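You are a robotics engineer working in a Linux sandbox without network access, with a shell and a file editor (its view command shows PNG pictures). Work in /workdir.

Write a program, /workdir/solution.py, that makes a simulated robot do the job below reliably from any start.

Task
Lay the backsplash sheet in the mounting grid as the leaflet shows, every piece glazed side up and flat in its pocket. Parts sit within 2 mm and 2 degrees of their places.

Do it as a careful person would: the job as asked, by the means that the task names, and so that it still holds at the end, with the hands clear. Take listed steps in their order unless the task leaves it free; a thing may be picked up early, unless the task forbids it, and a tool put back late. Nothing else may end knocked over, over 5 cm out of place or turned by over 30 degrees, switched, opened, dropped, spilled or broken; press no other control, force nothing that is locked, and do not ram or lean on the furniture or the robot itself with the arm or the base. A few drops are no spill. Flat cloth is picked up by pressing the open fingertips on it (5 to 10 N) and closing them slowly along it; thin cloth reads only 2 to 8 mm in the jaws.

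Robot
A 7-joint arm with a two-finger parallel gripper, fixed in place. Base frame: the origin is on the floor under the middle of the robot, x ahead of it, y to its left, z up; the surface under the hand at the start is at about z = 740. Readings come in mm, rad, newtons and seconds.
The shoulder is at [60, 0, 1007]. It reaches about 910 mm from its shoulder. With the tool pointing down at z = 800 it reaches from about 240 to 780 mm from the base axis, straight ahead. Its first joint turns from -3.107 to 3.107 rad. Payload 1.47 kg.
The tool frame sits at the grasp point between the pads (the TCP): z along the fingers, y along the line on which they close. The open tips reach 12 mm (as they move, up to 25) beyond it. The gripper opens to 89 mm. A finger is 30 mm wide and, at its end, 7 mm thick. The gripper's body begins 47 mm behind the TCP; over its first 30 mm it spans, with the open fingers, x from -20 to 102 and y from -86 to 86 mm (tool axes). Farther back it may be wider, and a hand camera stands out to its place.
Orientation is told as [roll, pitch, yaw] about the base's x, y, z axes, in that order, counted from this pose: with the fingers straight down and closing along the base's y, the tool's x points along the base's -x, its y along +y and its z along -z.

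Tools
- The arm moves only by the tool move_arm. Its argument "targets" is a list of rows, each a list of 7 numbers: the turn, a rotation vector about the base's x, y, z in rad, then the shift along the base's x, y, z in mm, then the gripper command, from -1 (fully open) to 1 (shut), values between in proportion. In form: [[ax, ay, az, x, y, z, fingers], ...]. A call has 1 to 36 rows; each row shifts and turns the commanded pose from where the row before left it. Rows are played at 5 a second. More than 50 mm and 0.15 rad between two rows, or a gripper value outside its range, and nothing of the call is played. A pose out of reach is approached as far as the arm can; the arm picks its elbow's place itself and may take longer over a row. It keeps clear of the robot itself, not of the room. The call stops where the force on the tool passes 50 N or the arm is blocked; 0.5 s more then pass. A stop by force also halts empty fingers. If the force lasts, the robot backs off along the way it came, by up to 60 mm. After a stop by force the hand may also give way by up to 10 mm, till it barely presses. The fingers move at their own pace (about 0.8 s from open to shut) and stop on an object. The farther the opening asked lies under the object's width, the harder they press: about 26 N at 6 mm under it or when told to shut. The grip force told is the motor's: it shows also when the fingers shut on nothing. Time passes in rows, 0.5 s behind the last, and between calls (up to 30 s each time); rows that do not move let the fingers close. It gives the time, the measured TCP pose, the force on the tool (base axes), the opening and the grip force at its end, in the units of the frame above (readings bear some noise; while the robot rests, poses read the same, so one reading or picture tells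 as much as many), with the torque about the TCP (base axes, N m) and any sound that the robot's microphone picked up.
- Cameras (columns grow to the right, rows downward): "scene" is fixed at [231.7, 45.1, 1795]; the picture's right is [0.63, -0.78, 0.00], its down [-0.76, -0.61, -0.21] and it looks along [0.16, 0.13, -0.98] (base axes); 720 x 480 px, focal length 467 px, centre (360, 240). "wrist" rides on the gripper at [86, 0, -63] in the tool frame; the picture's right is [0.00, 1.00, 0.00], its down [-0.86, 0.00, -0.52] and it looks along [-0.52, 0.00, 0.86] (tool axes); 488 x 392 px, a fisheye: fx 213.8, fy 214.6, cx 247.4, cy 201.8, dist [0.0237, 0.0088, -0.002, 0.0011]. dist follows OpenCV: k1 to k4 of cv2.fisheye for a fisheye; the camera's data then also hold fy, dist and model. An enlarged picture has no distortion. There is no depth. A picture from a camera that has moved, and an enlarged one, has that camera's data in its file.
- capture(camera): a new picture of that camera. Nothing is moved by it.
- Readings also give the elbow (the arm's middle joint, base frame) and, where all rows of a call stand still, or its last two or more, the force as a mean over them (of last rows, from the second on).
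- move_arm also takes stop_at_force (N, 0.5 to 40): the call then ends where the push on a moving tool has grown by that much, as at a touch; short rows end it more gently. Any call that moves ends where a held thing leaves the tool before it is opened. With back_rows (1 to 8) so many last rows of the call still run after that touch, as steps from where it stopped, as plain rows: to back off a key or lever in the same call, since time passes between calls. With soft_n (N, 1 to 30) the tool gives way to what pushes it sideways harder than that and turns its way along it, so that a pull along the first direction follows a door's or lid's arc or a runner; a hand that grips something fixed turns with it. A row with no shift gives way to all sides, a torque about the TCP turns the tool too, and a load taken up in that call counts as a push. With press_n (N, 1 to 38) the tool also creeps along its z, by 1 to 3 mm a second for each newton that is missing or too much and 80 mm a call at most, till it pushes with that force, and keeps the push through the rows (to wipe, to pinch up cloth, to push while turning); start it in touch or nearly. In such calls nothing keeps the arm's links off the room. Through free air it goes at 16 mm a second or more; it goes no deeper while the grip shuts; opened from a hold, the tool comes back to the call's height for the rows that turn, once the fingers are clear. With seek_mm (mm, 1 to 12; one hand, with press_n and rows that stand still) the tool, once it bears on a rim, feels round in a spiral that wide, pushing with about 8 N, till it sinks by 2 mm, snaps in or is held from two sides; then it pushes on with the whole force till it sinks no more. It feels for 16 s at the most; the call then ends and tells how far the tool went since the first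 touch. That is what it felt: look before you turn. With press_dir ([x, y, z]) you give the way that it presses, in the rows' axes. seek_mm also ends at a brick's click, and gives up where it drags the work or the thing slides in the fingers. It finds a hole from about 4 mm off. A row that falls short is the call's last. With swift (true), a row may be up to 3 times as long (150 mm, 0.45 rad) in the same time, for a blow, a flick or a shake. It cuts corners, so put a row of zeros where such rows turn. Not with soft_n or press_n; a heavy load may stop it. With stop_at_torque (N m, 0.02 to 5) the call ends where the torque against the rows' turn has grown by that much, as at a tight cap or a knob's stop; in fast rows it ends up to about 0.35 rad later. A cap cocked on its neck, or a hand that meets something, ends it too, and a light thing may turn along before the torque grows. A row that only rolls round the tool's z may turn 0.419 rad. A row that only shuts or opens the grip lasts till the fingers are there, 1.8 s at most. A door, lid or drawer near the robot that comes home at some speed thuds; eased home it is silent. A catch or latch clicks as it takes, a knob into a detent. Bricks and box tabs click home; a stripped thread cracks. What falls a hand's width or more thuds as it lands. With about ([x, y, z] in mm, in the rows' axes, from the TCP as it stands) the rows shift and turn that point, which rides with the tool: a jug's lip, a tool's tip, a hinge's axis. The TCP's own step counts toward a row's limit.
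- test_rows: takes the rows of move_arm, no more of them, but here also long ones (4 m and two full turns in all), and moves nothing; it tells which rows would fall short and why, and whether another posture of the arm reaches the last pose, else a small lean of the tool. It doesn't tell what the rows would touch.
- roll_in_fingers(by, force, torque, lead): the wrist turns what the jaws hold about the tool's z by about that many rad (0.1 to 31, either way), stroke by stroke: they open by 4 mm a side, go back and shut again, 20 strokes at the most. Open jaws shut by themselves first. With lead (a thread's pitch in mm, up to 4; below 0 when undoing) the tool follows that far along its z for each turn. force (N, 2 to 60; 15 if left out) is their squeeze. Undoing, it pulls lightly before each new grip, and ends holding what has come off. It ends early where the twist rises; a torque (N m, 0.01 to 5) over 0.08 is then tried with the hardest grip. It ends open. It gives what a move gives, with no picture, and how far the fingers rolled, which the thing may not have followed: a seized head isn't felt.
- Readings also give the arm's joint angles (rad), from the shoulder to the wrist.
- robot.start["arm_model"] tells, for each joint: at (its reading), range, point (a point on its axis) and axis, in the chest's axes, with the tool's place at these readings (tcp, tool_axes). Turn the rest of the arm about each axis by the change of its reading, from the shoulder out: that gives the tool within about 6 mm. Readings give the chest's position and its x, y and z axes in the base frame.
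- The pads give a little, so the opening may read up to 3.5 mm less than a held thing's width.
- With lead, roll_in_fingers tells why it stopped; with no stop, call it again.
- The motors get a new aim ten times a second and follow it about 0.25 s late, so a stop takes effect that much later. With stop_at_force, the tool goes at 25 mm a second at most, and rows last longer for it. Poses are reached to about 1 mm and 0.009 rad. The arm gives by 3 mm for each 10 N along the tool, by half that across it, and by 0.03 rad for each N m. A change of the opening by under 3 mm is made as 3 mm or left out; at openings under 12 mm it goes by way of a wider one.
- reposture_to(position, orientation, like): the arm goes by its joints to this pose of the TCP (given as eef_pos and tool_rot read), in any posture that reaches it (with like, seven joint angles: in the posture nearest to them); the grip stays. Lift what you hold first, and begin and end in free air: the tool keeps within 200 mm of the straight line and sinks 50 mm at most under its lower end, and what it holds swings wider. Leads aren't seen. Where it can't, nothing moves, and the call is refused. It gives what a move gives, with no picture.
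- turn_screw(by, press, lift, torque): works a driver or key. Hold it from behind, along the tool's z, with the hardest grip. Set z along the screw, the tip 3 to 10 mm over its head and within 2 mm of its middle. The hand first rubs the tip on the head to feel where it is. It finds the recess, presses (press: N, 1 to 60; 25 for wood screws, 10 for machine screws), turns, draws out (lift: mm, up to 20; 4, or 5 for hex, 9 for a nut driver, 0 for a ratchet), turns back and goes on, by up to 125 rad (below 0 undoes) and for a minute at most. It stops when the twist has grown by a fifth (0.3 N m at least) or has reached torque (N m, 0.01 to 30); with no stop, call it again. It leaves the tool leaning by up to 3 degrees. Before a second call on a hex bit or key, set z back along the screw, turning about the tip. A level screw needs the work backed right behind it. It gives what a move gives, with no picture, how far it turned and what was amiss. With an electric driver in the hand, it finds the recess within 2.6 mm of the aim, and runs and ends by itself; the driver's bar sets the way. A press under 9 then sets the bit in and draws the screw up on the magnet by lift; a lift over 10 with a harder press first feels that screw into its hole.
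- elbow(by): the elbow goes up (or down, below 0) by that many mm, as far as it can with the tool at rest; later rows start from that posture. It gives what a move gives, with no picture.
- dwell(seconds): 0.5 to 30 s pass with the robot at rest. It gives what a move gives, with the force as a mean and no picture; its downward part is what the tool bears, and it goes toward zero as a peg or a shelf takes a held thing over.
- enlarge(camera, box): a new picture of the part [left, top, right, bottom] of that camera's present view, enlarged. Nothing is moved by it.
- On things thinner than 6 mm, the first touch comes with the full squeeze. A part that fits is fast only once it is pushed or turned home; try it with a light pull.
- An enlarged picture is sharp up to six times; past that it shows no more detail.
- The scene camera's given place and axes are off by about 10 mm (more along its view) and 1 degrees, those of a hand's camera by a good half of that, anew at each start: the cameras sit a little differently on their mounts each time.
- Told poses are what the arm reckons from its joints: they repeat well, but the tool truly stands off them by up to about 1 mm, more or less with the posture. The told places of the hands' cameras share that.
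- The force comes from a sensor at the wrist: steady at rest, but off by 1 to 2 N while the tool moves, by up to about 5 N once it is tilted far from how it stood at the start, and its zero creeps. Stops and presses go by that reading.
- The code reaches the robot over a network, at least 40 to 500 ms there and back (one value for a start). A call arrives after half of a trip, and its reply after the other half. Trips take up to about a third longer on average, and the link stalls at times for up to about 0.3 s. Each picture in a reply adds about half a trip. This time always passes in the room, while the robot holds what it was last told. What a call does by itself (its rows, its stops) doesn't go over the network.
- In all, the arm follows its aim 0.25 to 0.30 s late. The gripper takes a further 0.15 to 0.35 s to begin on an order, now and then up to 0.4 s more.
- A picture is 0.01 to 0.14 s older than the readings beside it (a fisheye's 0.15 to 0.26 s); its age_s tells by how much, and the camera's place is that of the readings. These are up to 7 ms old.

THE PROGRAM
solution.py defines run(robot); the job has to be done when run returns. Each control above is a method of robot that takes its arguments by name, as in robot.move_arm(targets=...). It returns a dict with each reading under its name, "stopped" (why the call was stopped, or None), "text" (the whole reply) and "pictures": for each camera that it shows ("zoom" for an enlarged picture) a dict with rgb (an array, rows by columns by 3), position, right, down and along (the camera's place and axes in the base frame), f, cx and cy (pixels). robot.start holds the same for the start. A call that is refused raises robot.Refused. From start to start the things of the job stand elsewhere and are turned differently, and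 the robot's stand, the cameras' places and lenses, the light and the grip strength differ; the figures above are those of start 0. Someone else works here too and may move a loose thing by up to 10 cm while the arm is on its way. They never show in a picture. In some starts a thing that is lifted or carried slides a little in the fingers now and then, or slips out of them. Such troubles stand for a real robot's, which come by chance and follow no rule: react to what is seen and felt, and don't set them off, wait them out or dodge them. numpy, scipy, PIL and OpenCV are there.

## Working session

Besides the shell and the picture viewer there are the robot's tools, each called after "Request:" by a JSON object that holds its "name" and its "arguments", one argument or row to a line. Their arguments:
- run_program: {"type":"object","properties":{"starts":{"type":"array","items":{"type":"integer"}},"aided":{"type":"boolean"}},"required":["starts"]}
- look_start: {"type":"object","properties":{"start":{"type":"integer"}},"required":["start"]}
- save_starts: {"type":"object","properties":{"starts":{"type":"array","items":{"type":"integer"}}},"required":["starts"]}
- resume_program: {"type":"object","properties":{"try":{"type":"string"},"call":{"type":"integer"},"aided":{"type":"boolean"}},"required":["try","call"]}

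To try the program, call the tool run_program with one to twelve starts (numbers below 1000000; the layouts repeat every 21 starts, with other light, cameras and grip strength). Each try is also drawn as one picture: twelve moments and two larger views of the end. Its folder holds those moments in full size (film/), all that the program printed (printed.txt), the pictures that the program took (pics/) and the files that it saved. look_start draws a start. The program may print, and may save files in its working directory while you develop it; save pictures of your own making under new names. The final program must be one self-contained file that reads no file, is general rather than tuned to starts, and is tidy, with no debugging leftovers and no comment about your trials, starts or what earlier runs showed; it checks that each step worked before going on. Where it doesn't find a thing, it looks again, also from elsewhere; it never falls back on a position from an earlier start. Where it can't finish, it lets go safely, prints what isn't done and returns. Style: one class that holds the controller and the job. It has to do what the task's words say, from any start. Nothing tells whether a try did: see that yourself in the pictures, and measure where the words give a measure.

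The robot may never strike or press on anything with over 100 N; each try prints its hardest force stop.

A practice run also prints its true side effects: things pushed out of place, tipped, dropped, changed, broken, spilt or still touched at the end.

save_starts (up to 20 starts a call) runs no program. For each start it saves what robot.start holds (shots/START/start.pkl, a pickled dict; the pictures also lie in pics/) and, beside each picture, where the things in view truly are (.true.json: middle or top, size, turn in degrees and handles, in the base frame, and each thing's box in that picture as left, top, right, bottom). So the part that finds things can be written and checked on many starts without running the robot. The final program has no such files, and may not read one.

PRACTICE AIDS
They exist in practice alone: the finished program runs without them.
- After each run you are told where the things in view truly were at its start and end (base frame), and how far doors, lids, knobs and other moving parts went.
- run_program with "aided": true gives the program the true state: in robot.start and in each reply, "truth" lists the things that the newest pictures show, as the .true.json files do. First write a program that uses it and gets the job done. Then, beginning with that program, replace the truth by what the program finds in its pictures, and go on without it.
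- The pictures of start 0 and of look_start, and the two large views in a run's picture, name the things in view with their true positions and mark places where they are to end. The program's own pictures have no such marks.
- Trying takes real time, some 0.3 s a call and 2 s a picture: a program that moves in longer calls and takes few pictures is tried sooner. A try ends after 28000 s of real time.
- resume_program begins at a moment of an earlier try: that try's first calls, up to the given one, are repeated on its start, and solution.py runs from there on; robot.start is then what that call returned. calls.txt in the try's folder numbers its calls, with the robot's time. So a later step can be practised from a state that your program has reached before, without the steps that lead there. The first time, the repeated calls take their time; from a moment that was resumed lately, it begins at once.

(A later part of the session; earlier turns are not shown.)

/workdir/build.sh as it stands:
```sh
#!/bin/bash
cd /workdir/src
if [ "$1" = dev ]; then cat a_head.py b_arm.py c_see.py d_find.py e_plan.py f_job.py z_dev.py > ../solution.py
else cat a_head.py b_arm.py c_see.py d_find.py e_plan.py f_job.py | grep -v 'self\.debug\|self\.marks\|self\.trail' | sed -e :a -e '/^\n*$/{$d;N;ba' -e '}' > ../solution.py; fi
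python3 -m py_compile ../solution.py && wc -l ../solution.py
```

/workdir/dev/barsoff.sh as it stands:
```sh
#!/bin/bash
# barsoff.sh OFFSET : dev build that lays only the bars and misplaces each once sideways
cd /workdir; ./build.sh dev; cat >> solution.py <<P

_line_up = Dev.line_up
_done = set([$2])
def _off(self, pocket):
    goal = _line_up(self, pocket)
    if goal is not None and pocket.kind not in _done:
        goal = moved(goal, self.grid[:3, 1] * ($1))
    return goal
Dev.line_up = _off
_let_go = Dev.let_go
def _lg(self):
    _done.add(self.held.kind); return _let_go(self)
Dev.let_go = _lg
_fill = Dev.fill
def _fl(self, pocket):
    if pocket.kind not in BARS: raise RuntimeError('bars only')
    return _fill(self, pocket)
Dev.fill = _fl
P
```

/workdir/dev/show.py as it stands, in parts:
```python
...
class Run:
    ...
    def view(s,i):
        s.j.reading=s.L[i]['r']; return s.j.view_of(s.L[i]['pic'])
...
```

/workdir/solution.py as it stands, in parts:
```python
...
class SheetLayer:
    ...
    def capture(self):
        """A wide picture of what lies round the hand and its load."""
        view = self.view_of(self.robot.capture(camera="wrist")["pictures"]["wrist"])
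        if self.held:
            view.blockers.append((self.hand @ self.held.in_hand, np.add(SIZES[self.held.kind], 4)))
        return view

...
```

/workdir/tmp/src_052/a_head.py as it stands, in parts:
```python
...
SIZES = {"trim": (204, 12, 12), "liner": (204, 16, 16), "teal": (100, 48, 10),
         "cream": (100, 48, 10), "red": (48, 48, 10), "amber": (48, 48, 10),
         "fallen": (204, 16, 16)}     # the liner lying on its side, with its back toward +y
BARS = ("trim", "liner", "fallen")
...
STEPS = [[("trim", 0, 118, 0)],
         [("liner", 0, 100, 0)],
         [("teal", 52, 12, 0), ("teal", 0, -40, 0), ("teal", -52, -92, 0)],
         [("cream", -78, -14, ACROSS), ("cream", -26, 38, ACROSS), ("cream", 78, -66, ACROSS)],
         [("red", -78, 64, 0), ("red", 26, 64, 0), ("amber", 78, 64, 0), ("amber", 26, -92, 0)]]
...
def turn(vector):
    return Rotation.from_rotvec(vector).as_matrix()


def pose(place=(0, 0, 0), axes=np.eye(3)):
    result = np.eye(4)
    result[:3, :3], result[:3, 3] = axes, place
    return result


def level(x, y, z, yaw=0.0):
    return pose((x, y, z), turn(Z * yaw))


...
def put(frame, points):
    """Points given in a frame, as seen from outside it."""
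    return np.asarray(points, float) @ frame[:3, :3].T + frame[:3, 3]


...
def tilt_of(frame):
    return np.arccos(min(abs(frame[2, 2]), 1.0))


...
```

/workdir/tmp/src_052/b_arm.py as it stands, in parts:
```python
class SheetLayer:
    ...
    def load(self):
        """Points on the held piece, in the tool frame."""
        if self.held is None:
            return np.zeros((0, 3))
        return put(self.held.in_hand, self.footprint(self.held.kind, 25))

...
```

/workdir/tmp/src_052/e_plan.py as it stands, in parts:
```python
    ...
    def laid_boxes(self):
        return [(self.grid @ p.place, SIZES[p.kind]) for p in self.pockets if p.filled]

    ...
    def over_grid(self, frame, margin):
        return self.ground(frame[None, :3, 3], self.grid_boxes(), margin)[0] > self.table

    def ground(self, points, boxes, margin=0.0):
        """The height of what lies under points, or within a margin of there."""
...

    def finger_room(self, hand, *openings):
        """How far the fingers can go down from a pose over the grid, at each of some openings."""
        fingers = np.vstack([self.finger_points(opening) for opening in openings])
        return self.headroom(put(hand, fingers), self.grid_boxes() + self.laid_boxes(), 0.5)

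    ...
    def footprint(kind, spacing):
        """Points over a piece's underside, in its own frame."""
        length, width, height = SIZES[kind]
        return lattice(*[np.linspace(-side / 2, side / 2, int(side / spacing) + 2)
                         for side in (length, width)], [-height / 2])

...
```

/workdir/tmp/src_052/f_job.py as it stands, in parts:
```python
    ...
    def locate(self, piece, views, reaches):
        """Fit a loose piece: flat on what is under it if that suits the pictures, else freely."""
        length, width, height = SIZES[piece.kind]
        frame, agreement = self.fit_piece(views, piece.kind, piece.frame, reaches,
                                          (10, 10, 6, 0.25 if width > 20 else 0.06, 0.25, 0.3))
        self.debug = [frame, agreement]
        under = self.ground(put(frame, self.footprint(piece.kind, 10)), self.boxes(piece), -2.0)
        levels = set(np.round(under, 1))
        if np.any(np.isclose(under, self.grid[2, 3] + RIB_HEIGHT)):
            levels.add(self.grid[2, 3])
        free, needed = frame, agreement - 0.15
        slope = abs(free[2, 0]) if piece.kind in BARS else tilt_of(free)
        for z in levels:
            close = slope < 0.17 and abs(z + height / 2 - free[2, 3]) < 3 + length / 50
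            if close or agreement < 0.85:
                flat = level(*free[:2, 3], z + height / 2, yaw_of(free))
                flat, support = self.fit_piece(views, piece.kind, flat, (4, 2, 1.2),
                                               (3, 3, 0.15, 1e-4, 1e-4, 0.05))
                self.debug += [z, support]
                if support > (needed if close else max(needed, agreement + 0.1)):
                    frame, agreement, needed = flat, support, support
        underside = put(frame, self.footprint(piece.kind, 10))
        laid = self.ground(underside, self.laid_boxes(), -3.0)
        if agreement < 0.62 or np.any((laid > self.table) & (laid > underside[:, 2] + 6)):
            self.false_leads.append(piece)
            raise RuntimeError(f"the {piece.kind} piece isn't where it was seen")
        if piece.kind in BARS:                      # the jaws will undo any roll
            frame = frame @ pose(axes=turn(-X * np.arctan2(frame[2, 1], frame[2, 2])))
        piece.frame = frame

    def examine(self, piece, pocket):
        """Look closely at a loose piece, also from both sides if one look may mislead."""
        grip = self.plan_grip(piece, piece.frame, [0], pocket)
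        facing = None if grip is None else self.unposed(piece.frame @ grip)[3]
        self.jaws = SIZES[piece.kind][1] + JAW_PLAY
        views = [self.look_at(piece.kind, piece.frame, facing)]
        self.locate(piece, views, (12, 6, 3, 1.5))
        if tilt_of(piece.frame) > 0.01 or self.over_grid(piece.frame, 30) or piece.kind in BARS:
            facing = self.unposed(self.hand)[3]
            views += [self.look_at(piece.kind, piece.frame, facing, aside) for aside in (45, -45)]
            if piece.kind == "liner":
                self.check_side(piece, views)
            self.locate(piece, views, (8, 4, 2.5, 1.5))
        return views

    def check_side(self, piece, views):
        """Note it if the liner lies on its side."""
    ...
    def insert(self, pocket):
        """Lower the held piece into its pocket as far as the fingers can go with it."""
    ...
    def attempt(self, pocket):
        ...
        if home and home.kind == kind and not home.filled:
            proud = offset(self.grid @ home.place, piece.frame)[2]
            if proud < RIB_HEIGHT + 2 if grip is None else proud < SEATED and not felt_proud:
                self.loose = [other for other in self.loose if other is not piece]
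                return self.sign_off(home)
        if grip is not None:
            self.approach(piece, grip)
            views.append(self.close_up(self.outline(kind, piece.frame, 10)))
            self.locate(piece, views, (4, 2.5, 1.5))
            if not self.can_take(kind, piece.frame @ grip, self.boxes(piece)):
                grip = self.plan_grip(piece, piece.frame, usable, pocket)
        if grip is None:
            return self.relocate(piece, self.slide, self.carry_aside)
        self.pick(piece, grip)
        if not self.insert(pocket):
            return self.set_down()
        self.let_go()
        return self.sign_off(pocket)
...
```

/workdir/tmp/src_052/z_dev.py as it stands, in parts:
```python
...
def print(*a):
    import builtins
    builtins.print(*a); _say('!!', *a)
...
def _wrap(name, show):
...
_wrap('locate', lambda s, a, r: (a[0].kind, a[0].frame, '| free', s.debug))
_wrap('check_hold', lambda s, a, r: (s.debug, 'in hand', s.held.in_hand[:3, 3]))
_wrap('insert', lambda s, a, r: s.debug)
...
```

View /workdir/tmp/m.png

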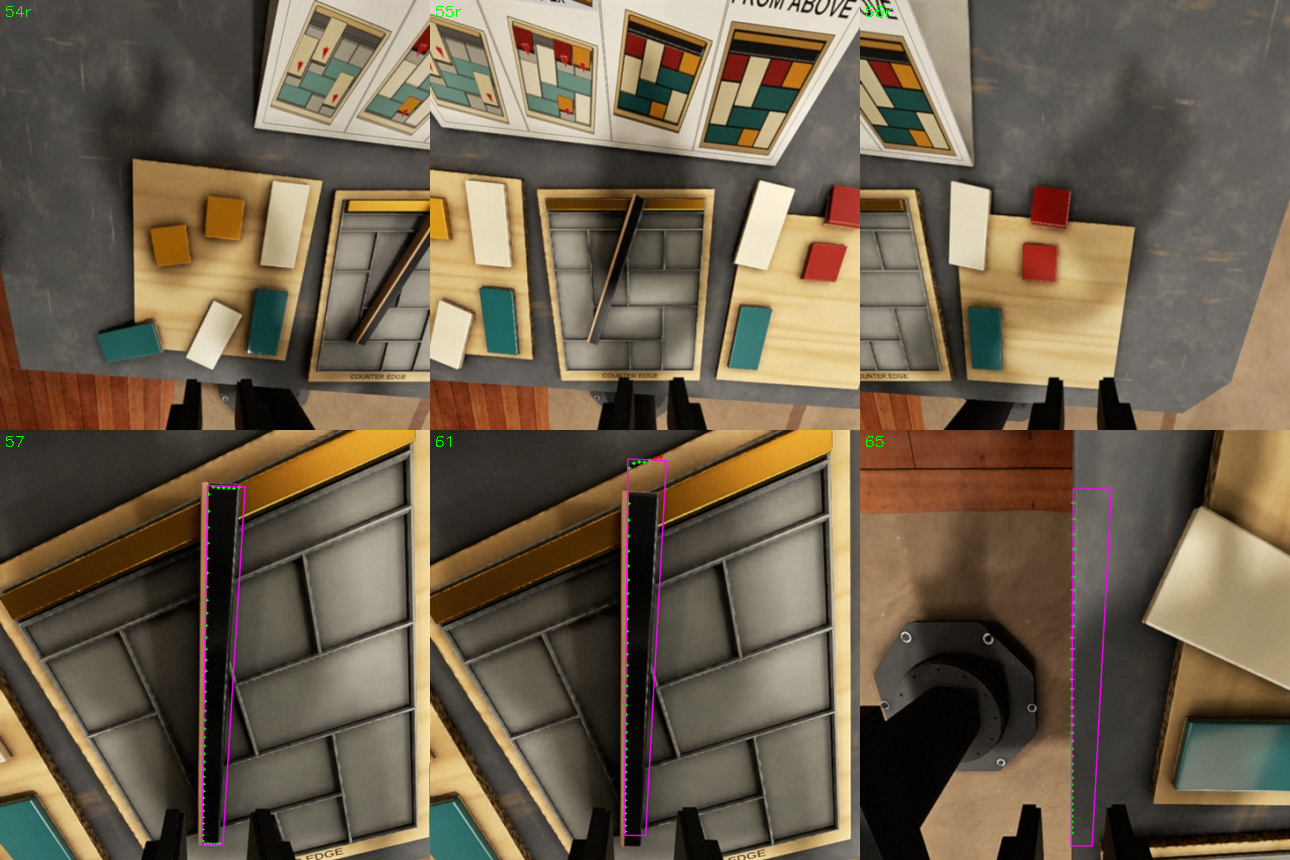

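```bash
cd /workdir; python3 - <<'E'
def sub(p,old,new):
    s=open('src/'+p).read(); assert s.count(old)==1,(p,old,s.count(old)); open('src/'+p,'w').write(s.replace(old,new))
sub('f_job.py','''        """Fit a loose piece: flat on what is under it if that suits the pictures, else freely."""
''','''        """Fit a loose piece: flat on what is under it if that suits the pictures, else freely.

        Returns how well the pictures agree.
        """
''')
sub('f_job.py','''                if support > (needed if close else max(needed, agreement + 0.1)):
                    frame, agreement, needed = flat, support, support
        underside = put(frame, self.footprint(piece.kind, 10))
        laid = self.ground(underside, self.laid_boxes(), -3.0)
        if agreement < 0.62 or np.any((laid > self.table) & (laid > underside[:, 2] + 6)):
            self.false_leads.append(piece)
            raise RuntimeError(f"the {piece.kind} piece isn't where it was seen")
        if piece.kind in BARS:                      # the jaws will undo any roll
            frame = frame @ pose(axes=turn(-X * np.arctan2(frame[2, 1], frame[2, 2])))
        piece.frame = frame
''','''                if (support > (needed if close else max(needed, agreement + 0.1))
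                        and not self.clashes(piece.kind, flat)):
                    frame, agreement, needed = flat, support, support
        if piece.kind in BARS:                      # the jaws will undo any roll
            frame = frame @ pose(axes=turn(-X * np.arctan2(frame[2, 1], frame[2, 2])))
        piece.frame = frame
        return agreement

    def verify(self, piece, agreement):
        """Give up on a piece that the pictures don't bear out."""
        if agreement < 0.62 or self.clashes(piece.kind, piece.frame):
            self.false_leads.append(piece)
            raise RuntimeError(f"the {piece.kind} piece isn't where it was seen")
''')
sub('e_plan.py','''    def finger_room(''','''    def clashes(self, kind, frame):
        """Whether a piece that lay so would reach into one that is laid."""
        underside = put(frame, self.footprint(kind, 10))
        laid = self.ground(underside, self.laid_boxes(), -3.0)
        return np.any((laid > self.table) & (laid > underside[:, 2] + 6))

    def finger_room(''')
sub('f_job.py','''        self.locate(piece, views, (12, 6, 3, 1.5))
        if tilt_of(piece.frame) > 0.01 or self.over_grid(piece.frame, 30) or piece.kind in BARS:
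''','''        agreement = self.locate(piece, views, (12, 6, 3, 1.5))
        if agreement > 0.45 and (tilt_of(piece.frame) > 0.01 or self.over_grid(piece.frame, 30)
                                 or piece.kind in BARS):
''')
sub('f_job.py','''            self.locate(piece, views, (8, 4, 2.5, 1.5))
        return views
''','''            agreement = self.locate(piece, views, (8, 4, 2.5, 1.5))
        self.verify(piece, agreement)
        return views
''')
sub('f_job.py','''            self.locate(piece, views, (4, 2.5, 1.5))
''','''            self.verify(piece, self.locate(piece, views, (4, 2.5, 1.5)))
''')
sub('z_dev.py',"_wrap('check_hold'","_wrap('verify', lambda s, a, r: '')\n_wrap('check_hold'")
E
cat > /tmp/q.py <<'E'
import sys; sys.path.insert(0,'/workdir/dev')
from show import *
R=Run('050_start66'); j=R.j
j.pockets=[SimpleNamespace(kind=kind, place=level(x, y, SIZES[kind][2] / 2, angle), filled=False) for step in STEPS for kind,x,y,angle in step]
j.pockets[0].filled=True
V=[R.view(i) for i in (69,70,71)]
print('truth 519 38 769 yaw163')
for i in (57,61,69,75,79,83):
    f=R.L[i]['fits'][0]; p=SimpleNamespace(kind='liner',frame=f['frame']); j.loose=[p]
    s=p.frame[:3,3].copy()
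    a=j.locate(p,[R.view(i)],(12,6,3,1.5)); first=p.frame[:3,3].copy()
    views=[R.view(i)]+V[1:]
    j.check_side(p,views); b=j.locate(p,views,(8,4,2.5,1.5))
    print(i,s,'first %.2f'%a,first,p.kind,'%.2f'%b,p.frame[:3,3],'tilt %.1f'%np.degrees(tilt_of(p.frame)),j.clashes(p.kind,p.frame))
E
python3 /tmp/q.py
```

```text
truth 519 38 769 yaw163
57 [516.41  36.65 768.76] first 0.71 [516.92  34.97 768.85] fallen 0.86 [517.92  38.27 772.01] tilt 0.0 False
61 [517.67  32.19 768.76] first 0.82 [524.28  33.19 756.49] fallen 0.85 [517.84  38.11 772.01] tilt 0.0 False
69 [519.3   55.85 768.82] first 0.71 [526.38  51.77 770.9 ] liner 0.32 [532.47  51.32 771.98] tilt 0.0 False
75 [471.34  72.76 765.04] first 0.53 [476.84  67.13 765.01] liner 0.60 [479.71  66.22 765.04] tilt 0.0 False
79 [567.49  23.77 770.1 ] first 0.59 [574.96  20.99 756.26] liner 0.20 [572.04  22.1  755.87] tilt 4.9 True
83 [532.35  27.52 769.07] first 0.51 [533.49  31.29 758.77] fallen 0.62 [531.57  33.96 772.01] tilt 0.0 False
```

```bash
cd /workdir; dev/barsoff.sh 0; grep -n "time_s" /dev/null; python3 - <<'E'
import pickle
L=pickle.load(open('/workdir/runs/050_start66/log.pkl','rb'))['log']
print(L[54]['r']['time_s'])
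E
awk '$2>225 && $2<262' runs/050_start66/calls.txt | tr '\n' ';'
```

```text
1810 ../solution.py
271.1
149 226.9 s move_arm;150 228.5 s move_arm;151 232.3 s move_arm;152 232.4 s enlarge;153 234.8 s move_arm;154 234.8 s enlarge;155 237.3 s move_arm;156 237.3 s enlarge;157 242.1 s move_arm;158 244.4 s reposture_to;159 248.2 s move_arm;160 248.2 s enlarge;161 249.7 s move_arm;162 249.8 s enlarge;163 251.2 s move_arm;164 251.2 s enlarge;165 253.1 s move_arm;166 253.1 s enlarge;167 255.2 s move_arm;168 257.2 s move_arm;169 259.0 s move_arm;170 260.6 s move_arm;171 260.6 s enlarge;172 261.6 s move_arm;
```

```bash
cd /workdir; awk '$2>261 && $2<275' runs/050_start66/calls.txt | tr '\n' ';'
```

```text
172 261.6 s move_arm;173 266.8 s move_arm;174 268.5 s move_arm;175 271.1 s move_arm;176 271.2 s enlarge;177 273.6 s move_arm;178 273.7 s enlarge;
```

Request:
{"name": "resume_program", "arguments": {
  "try": "050_start66",
  "call": 175,
  "aided": true
}}

```text
start 66: the program crashed; ended at 271 s after 0 calls; force stops 0; side effects: none; picture: runs/053_start66/film.png
truly, at the start (base frame, mm): tile mounting grid middle [491.0, 18.0, 748.0], turned -85.0 degrees; herringbone tile middle [439.0, 209.0, 757.0], turned -1.0 degrees; herringbone tile middle [412.0, 288.0, 757.0], turned 158.0 degrees; herringbone tile middle [390.0, 419.0, 756.0], turned -71.0 degrees; herringbone tile middle [571.0, 207.0, 757.0], turned -1.0 degrees; herringbone tile middle [442.0, -173.0, 757.0], turned 0.0 degrees; herringbone tile middle [597.0, -157.0, 757.0], turned 173.0 degrees; accent tile middle [574.0, 287.0, 757.0], turned -1.0 degrees; accent tile middle [630.0, -265.0, 753.0], turned -93.0 degrees; accent tile middle [560.0, -253.0, 757.0], turned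 0.0 degrees; accent tile middle [535.0, 356.0, 757.0], turned -79.0 degrees; pencil liner middle [492.0, -316.0, 760.0], turned 0.0 degrees; brass edge trim middle [509.0, -394.0, 753.0], turned -8.0 degrees; tile board middle [506.0, 288.0, 746.0], turned -91.0 degrees; backsplash leaflet middle [771.0, 47.0, 873.0], turned -91.0 degrees
truly, at the end (base frame, mm): tile mounting grid middle [491.0, 18.0, 748.0], turned -85.0 degrees; herringbone tile middle [439.0, 209.0, 757.0], turned -1.0 degrees; herringbone tile middle [412.0, 288.0, 757.0], turned 158.0 degrees; herringbone tile middle [390.0, 419.0, 756.0], turned -71.0 degrees; herringbone tile middle [571.0, 207.0, 757.0], turned -1.0 degrees; herringbone tile middle [442.0, -173.0, 757.0], turned 0.0 degrees; herringbone tile middle [597.0, -157.0, 757.0], turned 173.0 degrees; accent tile middle [574.0, 287.0, 757.0], turned -1.0 degrees; accent tile middle [630.0, -265.0, 753.0], turned -93.0 degrees; accent tile middle [560.0, -253.0, 757.0], turned 0.0 degrees; accent tile middle [535.0, 356.0, 757.0], turned -79.0 degrees; pencil liner middle [519.0, 38.0, 769.0], turned 163.0 degrees; brass edge trim middle [609.0, 27.0, 758.0], turned -85.0 degrees; tile board middle [506.0, 288.0, 746.0], turned -91.0 degrees
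Traceback (most recent call last):
  File "solution.py", line 1806, in run
    j = Dev(robot)
  File "solution.py", line 149, in __init__
    self.first_view = self.view_of(robot.start["pictures"]["wrist"])
                                   ~~~~~~~~~~~~~~~~~~~~~~~^^^^^^^^^
KeyError: 'wrist'
```

```bash
cd /workdir; ./build.sh >/dev/null; d=$(ls -d runs/053*); grep -vE "track_grid|settle|cal " $d/dev.txt | cut -c1-170 | head -70
```

```text
grep: runs/053_start66/dev.txt: No such file or directory
```

```bash
cd /workdir; dev/barsoff.sh 0; cat >> solution.py <<'E'
_run = run
def run(robot):
    robot.start = robot.capture(camera="wrist") | {k: v for k, v in robot.start.items() if k != "pictures"}
    _run(robot)
E
```

```text
1810 ../solution.py
```

Request:
{"name": "resume_program", "arguments": {
  "try": "050_start66",
  "call": 175,
  "aided": true
}}

```text
start 66: the program ran to its end; ended at 449 s after 124 calls; force stops 0; side effects: none; picture: runs/054_start66/film.png
truly, at the start (base frame, mm): tile mounting grid middle [491.0, 18.0, 748.0], turned -85.0 degrees; herringbone tile middle [439.0, 209.0, 757.0], turned -1.0 degrees; herringbone tile middle [412.0, 288.0, 757.0], turned 158.0 degrees; herringbone tile middle [390.0, 419.0, 756.0], turned -71.0 degrees; herringbone tile middle [571.0, 207.0, 757.0], turned -1.0 degrees; herringbone tile middle [442.0, -173.0, 757.0], turned 0.0 degrees; herringbone tile middle [597.0, -157.0, 757.0], turned 173.0 degrees; accent tile middle [574.0, 287.0, 757.0], turned -1.0 degrees; accent tile middle [630.0, -265.0, 753.0], turned -93.0 degrees; accent tile middle [560.0, -253.0, 757.0], turned 0.0 degrees; accent tile middle [535.0, 356.0, 757.0], turned -79.0 degrees; pencil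 liner middle [492.0, -316.0, 760.0], turned 0.0 degrees; brass edge trim middle [509.0, -394.0, 753.0], turned -8.0 degrees; tile board middle [506.0, 288.0, 746.0], turned -91.0 degrees; backsplash leaflet middle [771.0, 47.0, 873.0], turned -91.0 degrees
truly, at the end (base frame, mm): tile mounting grid middle [491.0, 18.0, 748.0], turned -85.0 degrees; herringbone tile middle [439.0, 209.0, 757.0], turned -1.0 degrees; herringbone tile middle [412.0, 288.0, 757.0], turned 158.0 degrees; herringbone tile middle [390.0, 419.0, 756.0], turned -71.0 degrees; herringbone tile middle [571.0, 207.0, 757.0], turned -1.0 degrees; herringbone tile middle [442.0, -173.0, 757.0], turned 0.0 degrees; herringbone tile middle [597.0, -157.0, 757.0], turned 173.0 degrees; accent tile middle [574.0, 287.0, 757.0], turned -1.0 degrees; accent tile middle [630.0, -265.0, 753.0], turned -93.0 degrees; accent tile middle [560.0, -253.0, 757.0], turned 0.0 degrees; accent tile middle [535.0, 356.0, 757.0], turned -79.0 degrees; pencil liner middle [591.0, 25.0, 760.0], turned 95.0 degrees; brass edge trim middle [609.0, 27.0, 758.0], turned -85.0 degrees; backsplash leaflet middle [771.0, 47.0, 873.0], turned -91.0 degrees; tile board middle [506.0, 288.0, 746.0], turned -91.0 degrees; trim board middle [492.0, -258.0, 746.0], turned -90.0 degrees
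Looking again: the liner piece isn't where it was seen
Stopped: bars only
Not laid: teal, teal, teal, cream, cream, cream, red, red, amber, amber
```

```bash
cd /workdir; ./build.sh >/dev/null; d=$(ls -d runs/054*); grep -vE "track_grid|settle|cal |verify  #" $d/dev.txt | cut -c1-170 | head -70
```

```text
   spot_grid [492.5  23.6 752. ] yaw-87.0 tilt0.0 0.64 #1
   spot_grid [493.5  16.6 752. ] yaw-87.0 tilt0.0 0.85 #2
   find_pieces trim* trim 0.15 liner 0.30 0.30 0.23 0.19 teal 0.92 0.91 0.74 cream 0.93 0.93 0.91 0.15 red 0.95 0.70 amber 0.94 0.92 #8
   match_readings [0.52 0.5  0.  ] [ 86.29   0.16 -62.77] #11
   learn_bench 740.24 #11
   locate liner [529.37  50.   765.19] yaw163.5 tilt0.0 | free [525.83  51.31 767.58] yaw163.6 tilt4.9 0.62 769.00 0.44 740.20 0.42 752.20 0.46 752.24 0.46 757.20 0.62 #1
   locate liner [529.21  52.54 776.97] yaw165.9 tilt0.0 | free [528.64  53.71 771.68] yaw165.1 tilt5.1 0.54 769.00 0.42 740.20 0.00 752.20 0.00 752.24 0.00 757.20 0.32 #1
   verify RAISED the liner piece isn't where it was seen [496.28  11.5  873.  ] #14
!! Looking again: the liner piece isn't where it was seen
   find_pieces trim* trim 0.25 0.12 0.12 0.12 liner 0.63 0.28 0.25 0.24 teal 0.90 0.87 0.74 cream 0.95 0.92 0.88 0.13 red 0.97 0.75 amber 0.96 0.92 #17
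   locate liner [525.63  33.25 754.92] yaw164.0 tilt14.2 | free [525.63  33.25 754.92] yaw164.0 tilt14.2 0.81 752.20 0.53 769.20 0.57 757.20 0.49 752.24 0.53 #18
   shows_back False 0.00 -0.07 -0.07 #20
   locate liner [518.03  36.07 765.25] yaw163.7 tilt0.0 | free [517.59  35.6  766.55] yaw163.7 tilt1.7 0.66 752.20 0.54 769.20 0.59 757.20 0.67 752.24 0.54 #20
   grasp open 16.00 #20
   check_hold [-0.21  0.11 -0.11] 0.94 in hand [ 1.24  0.01 21.94] #21
   pick [ 0.    0.   21.99] pitch 0.00 open 16.00 20.40 [ 1.24  0.01 21.94] #21
   set_down  #21
   locate trim [608.51  26.39 758.21] yaw94.4 tilt0.0 | free [608.55  26.36 758.07] yaw94.3 tilt0.6 0.95 752.24 0.94 757.20 0.68 #22
   locate trim [608.51  26.36 758.21] yaw94.4 tilt0.0 | free [608.44  26.38 758.15] yaw94.4 tilt0.2 0.99 752.24 0.99 757.20 0.85 #24
   feel 0.00 #24
   confirm True 0.88 #25
   fill ===== trim t 377.90 [ 0.37 -0.32  0.15  1.51] #25
   locate liner [ 508.54 -217.86  760.23] yaw-104.8 tilt0.0 | free [ 506.57 -219.22  762.16] yaw-106.0 tilt6.6 0.75 752.20 0.70 740.20 0.71 #26
   shows_back True 0.43 -0.03 0.47 #28
   shows_back False 0.31 -0.24 -0.05 #28
   locate fallen [ 509.69 -218.85  760.29] yaw-106.1 tilt0.0 | free [ 510.35 -219.04  765.68] yaw-106.1 tilt5.8 0.93 752.20 0.93 #28
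   grasp open 16.00 #28
   check_hold [-0.2   0.07  0.05] 0.92 in hand [ 0.32  0.26 22.03] #29
   pick [ 0.    0.   21.99] pitch 0.00 open 16.00 20.00 [ 0.32  0.14 22.03] #29
   set_down  #29
   locate liner [ 511.37 -298.2   760.12] yaw-46.3 tilt0.0 | free [ 511.43 -298.02  757.38] yaw-46.3 tilt0.8 0.87 752.20 0.96 #30
   shows_back True 0.45 -0.01 0.85 #32
   shows_back False 0.34 -0.26 -0.03 #32
   locate fallen [ 511.91 -299.    760.3 ] yaw-46.3 tilt0.0 | free [ 511.91 -298.17  762.11] yaw-46.2 tilt5.5 0.98 752.20 0.97 #32
   drag [12.28 11.75 -0.  ] #32
   roll_over  #32
   locate liner [ 518.77 -290.65  760.12] yaw-46.2 tilt0.0 | free [ 520.19 -292.11  755.22] yaw-46.2 tilt4.3 1.00 752.20 1.00 #33
   shows_back False 0.35 -0.25 -0.19 #35
   shows_back False 0.37 -0.23 -0.03 #35
   locate liner [ 518.2  -290.77  760.99] yaw-46.2 tilt0.9 | free [ 518.2  -290.77  760.99] yaw-46.2 tilt0.9 1.00 752.20 0.76 #35
   locate liner [ 518.5  -290.92  760.15] yaw-46.2 tilt0.0 | free [ 518.21 -290.75  760.92] yaw-46.2 tilt0.8 1.00 752.20 1.00 #36
   grasp open 16.00 #36
   check_hold [-0.25  0.02  0.06] 0.96 in hand [-0.3   0.3  21.92] #37
   pick [ 0.    0.   21.99] pitch 0.00 open 16.00 22.50 [-0.3   0.26 21.92] #37
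   check_hold [0.23 0.06 0.06] 0.97 [ 0.18  0.29 -0.02] 0.92 [-0.01  1.15 -0.58] 0.77 in hand [-0.07  0.28 21.86] #39
   insert [ 0.06 -0.26 -7.9  -0.39  0.05 -0.08] False 7.67 try 0 #40
   feel -0.10 #40
   confirm True 0.60 #41
   fill ===== liner t 447.20 [ 0.37 -0.31  0.12  1.5 ] #41
!! Stopped: bars only
!! Not laid: teal, teal, teal, cream, cream, cream, red, red, amber, amber
```

```bash
cd /workdir; cp -r src tmp/src_055; ./build.sh dev
```

```text
1810 ../solution.py
```

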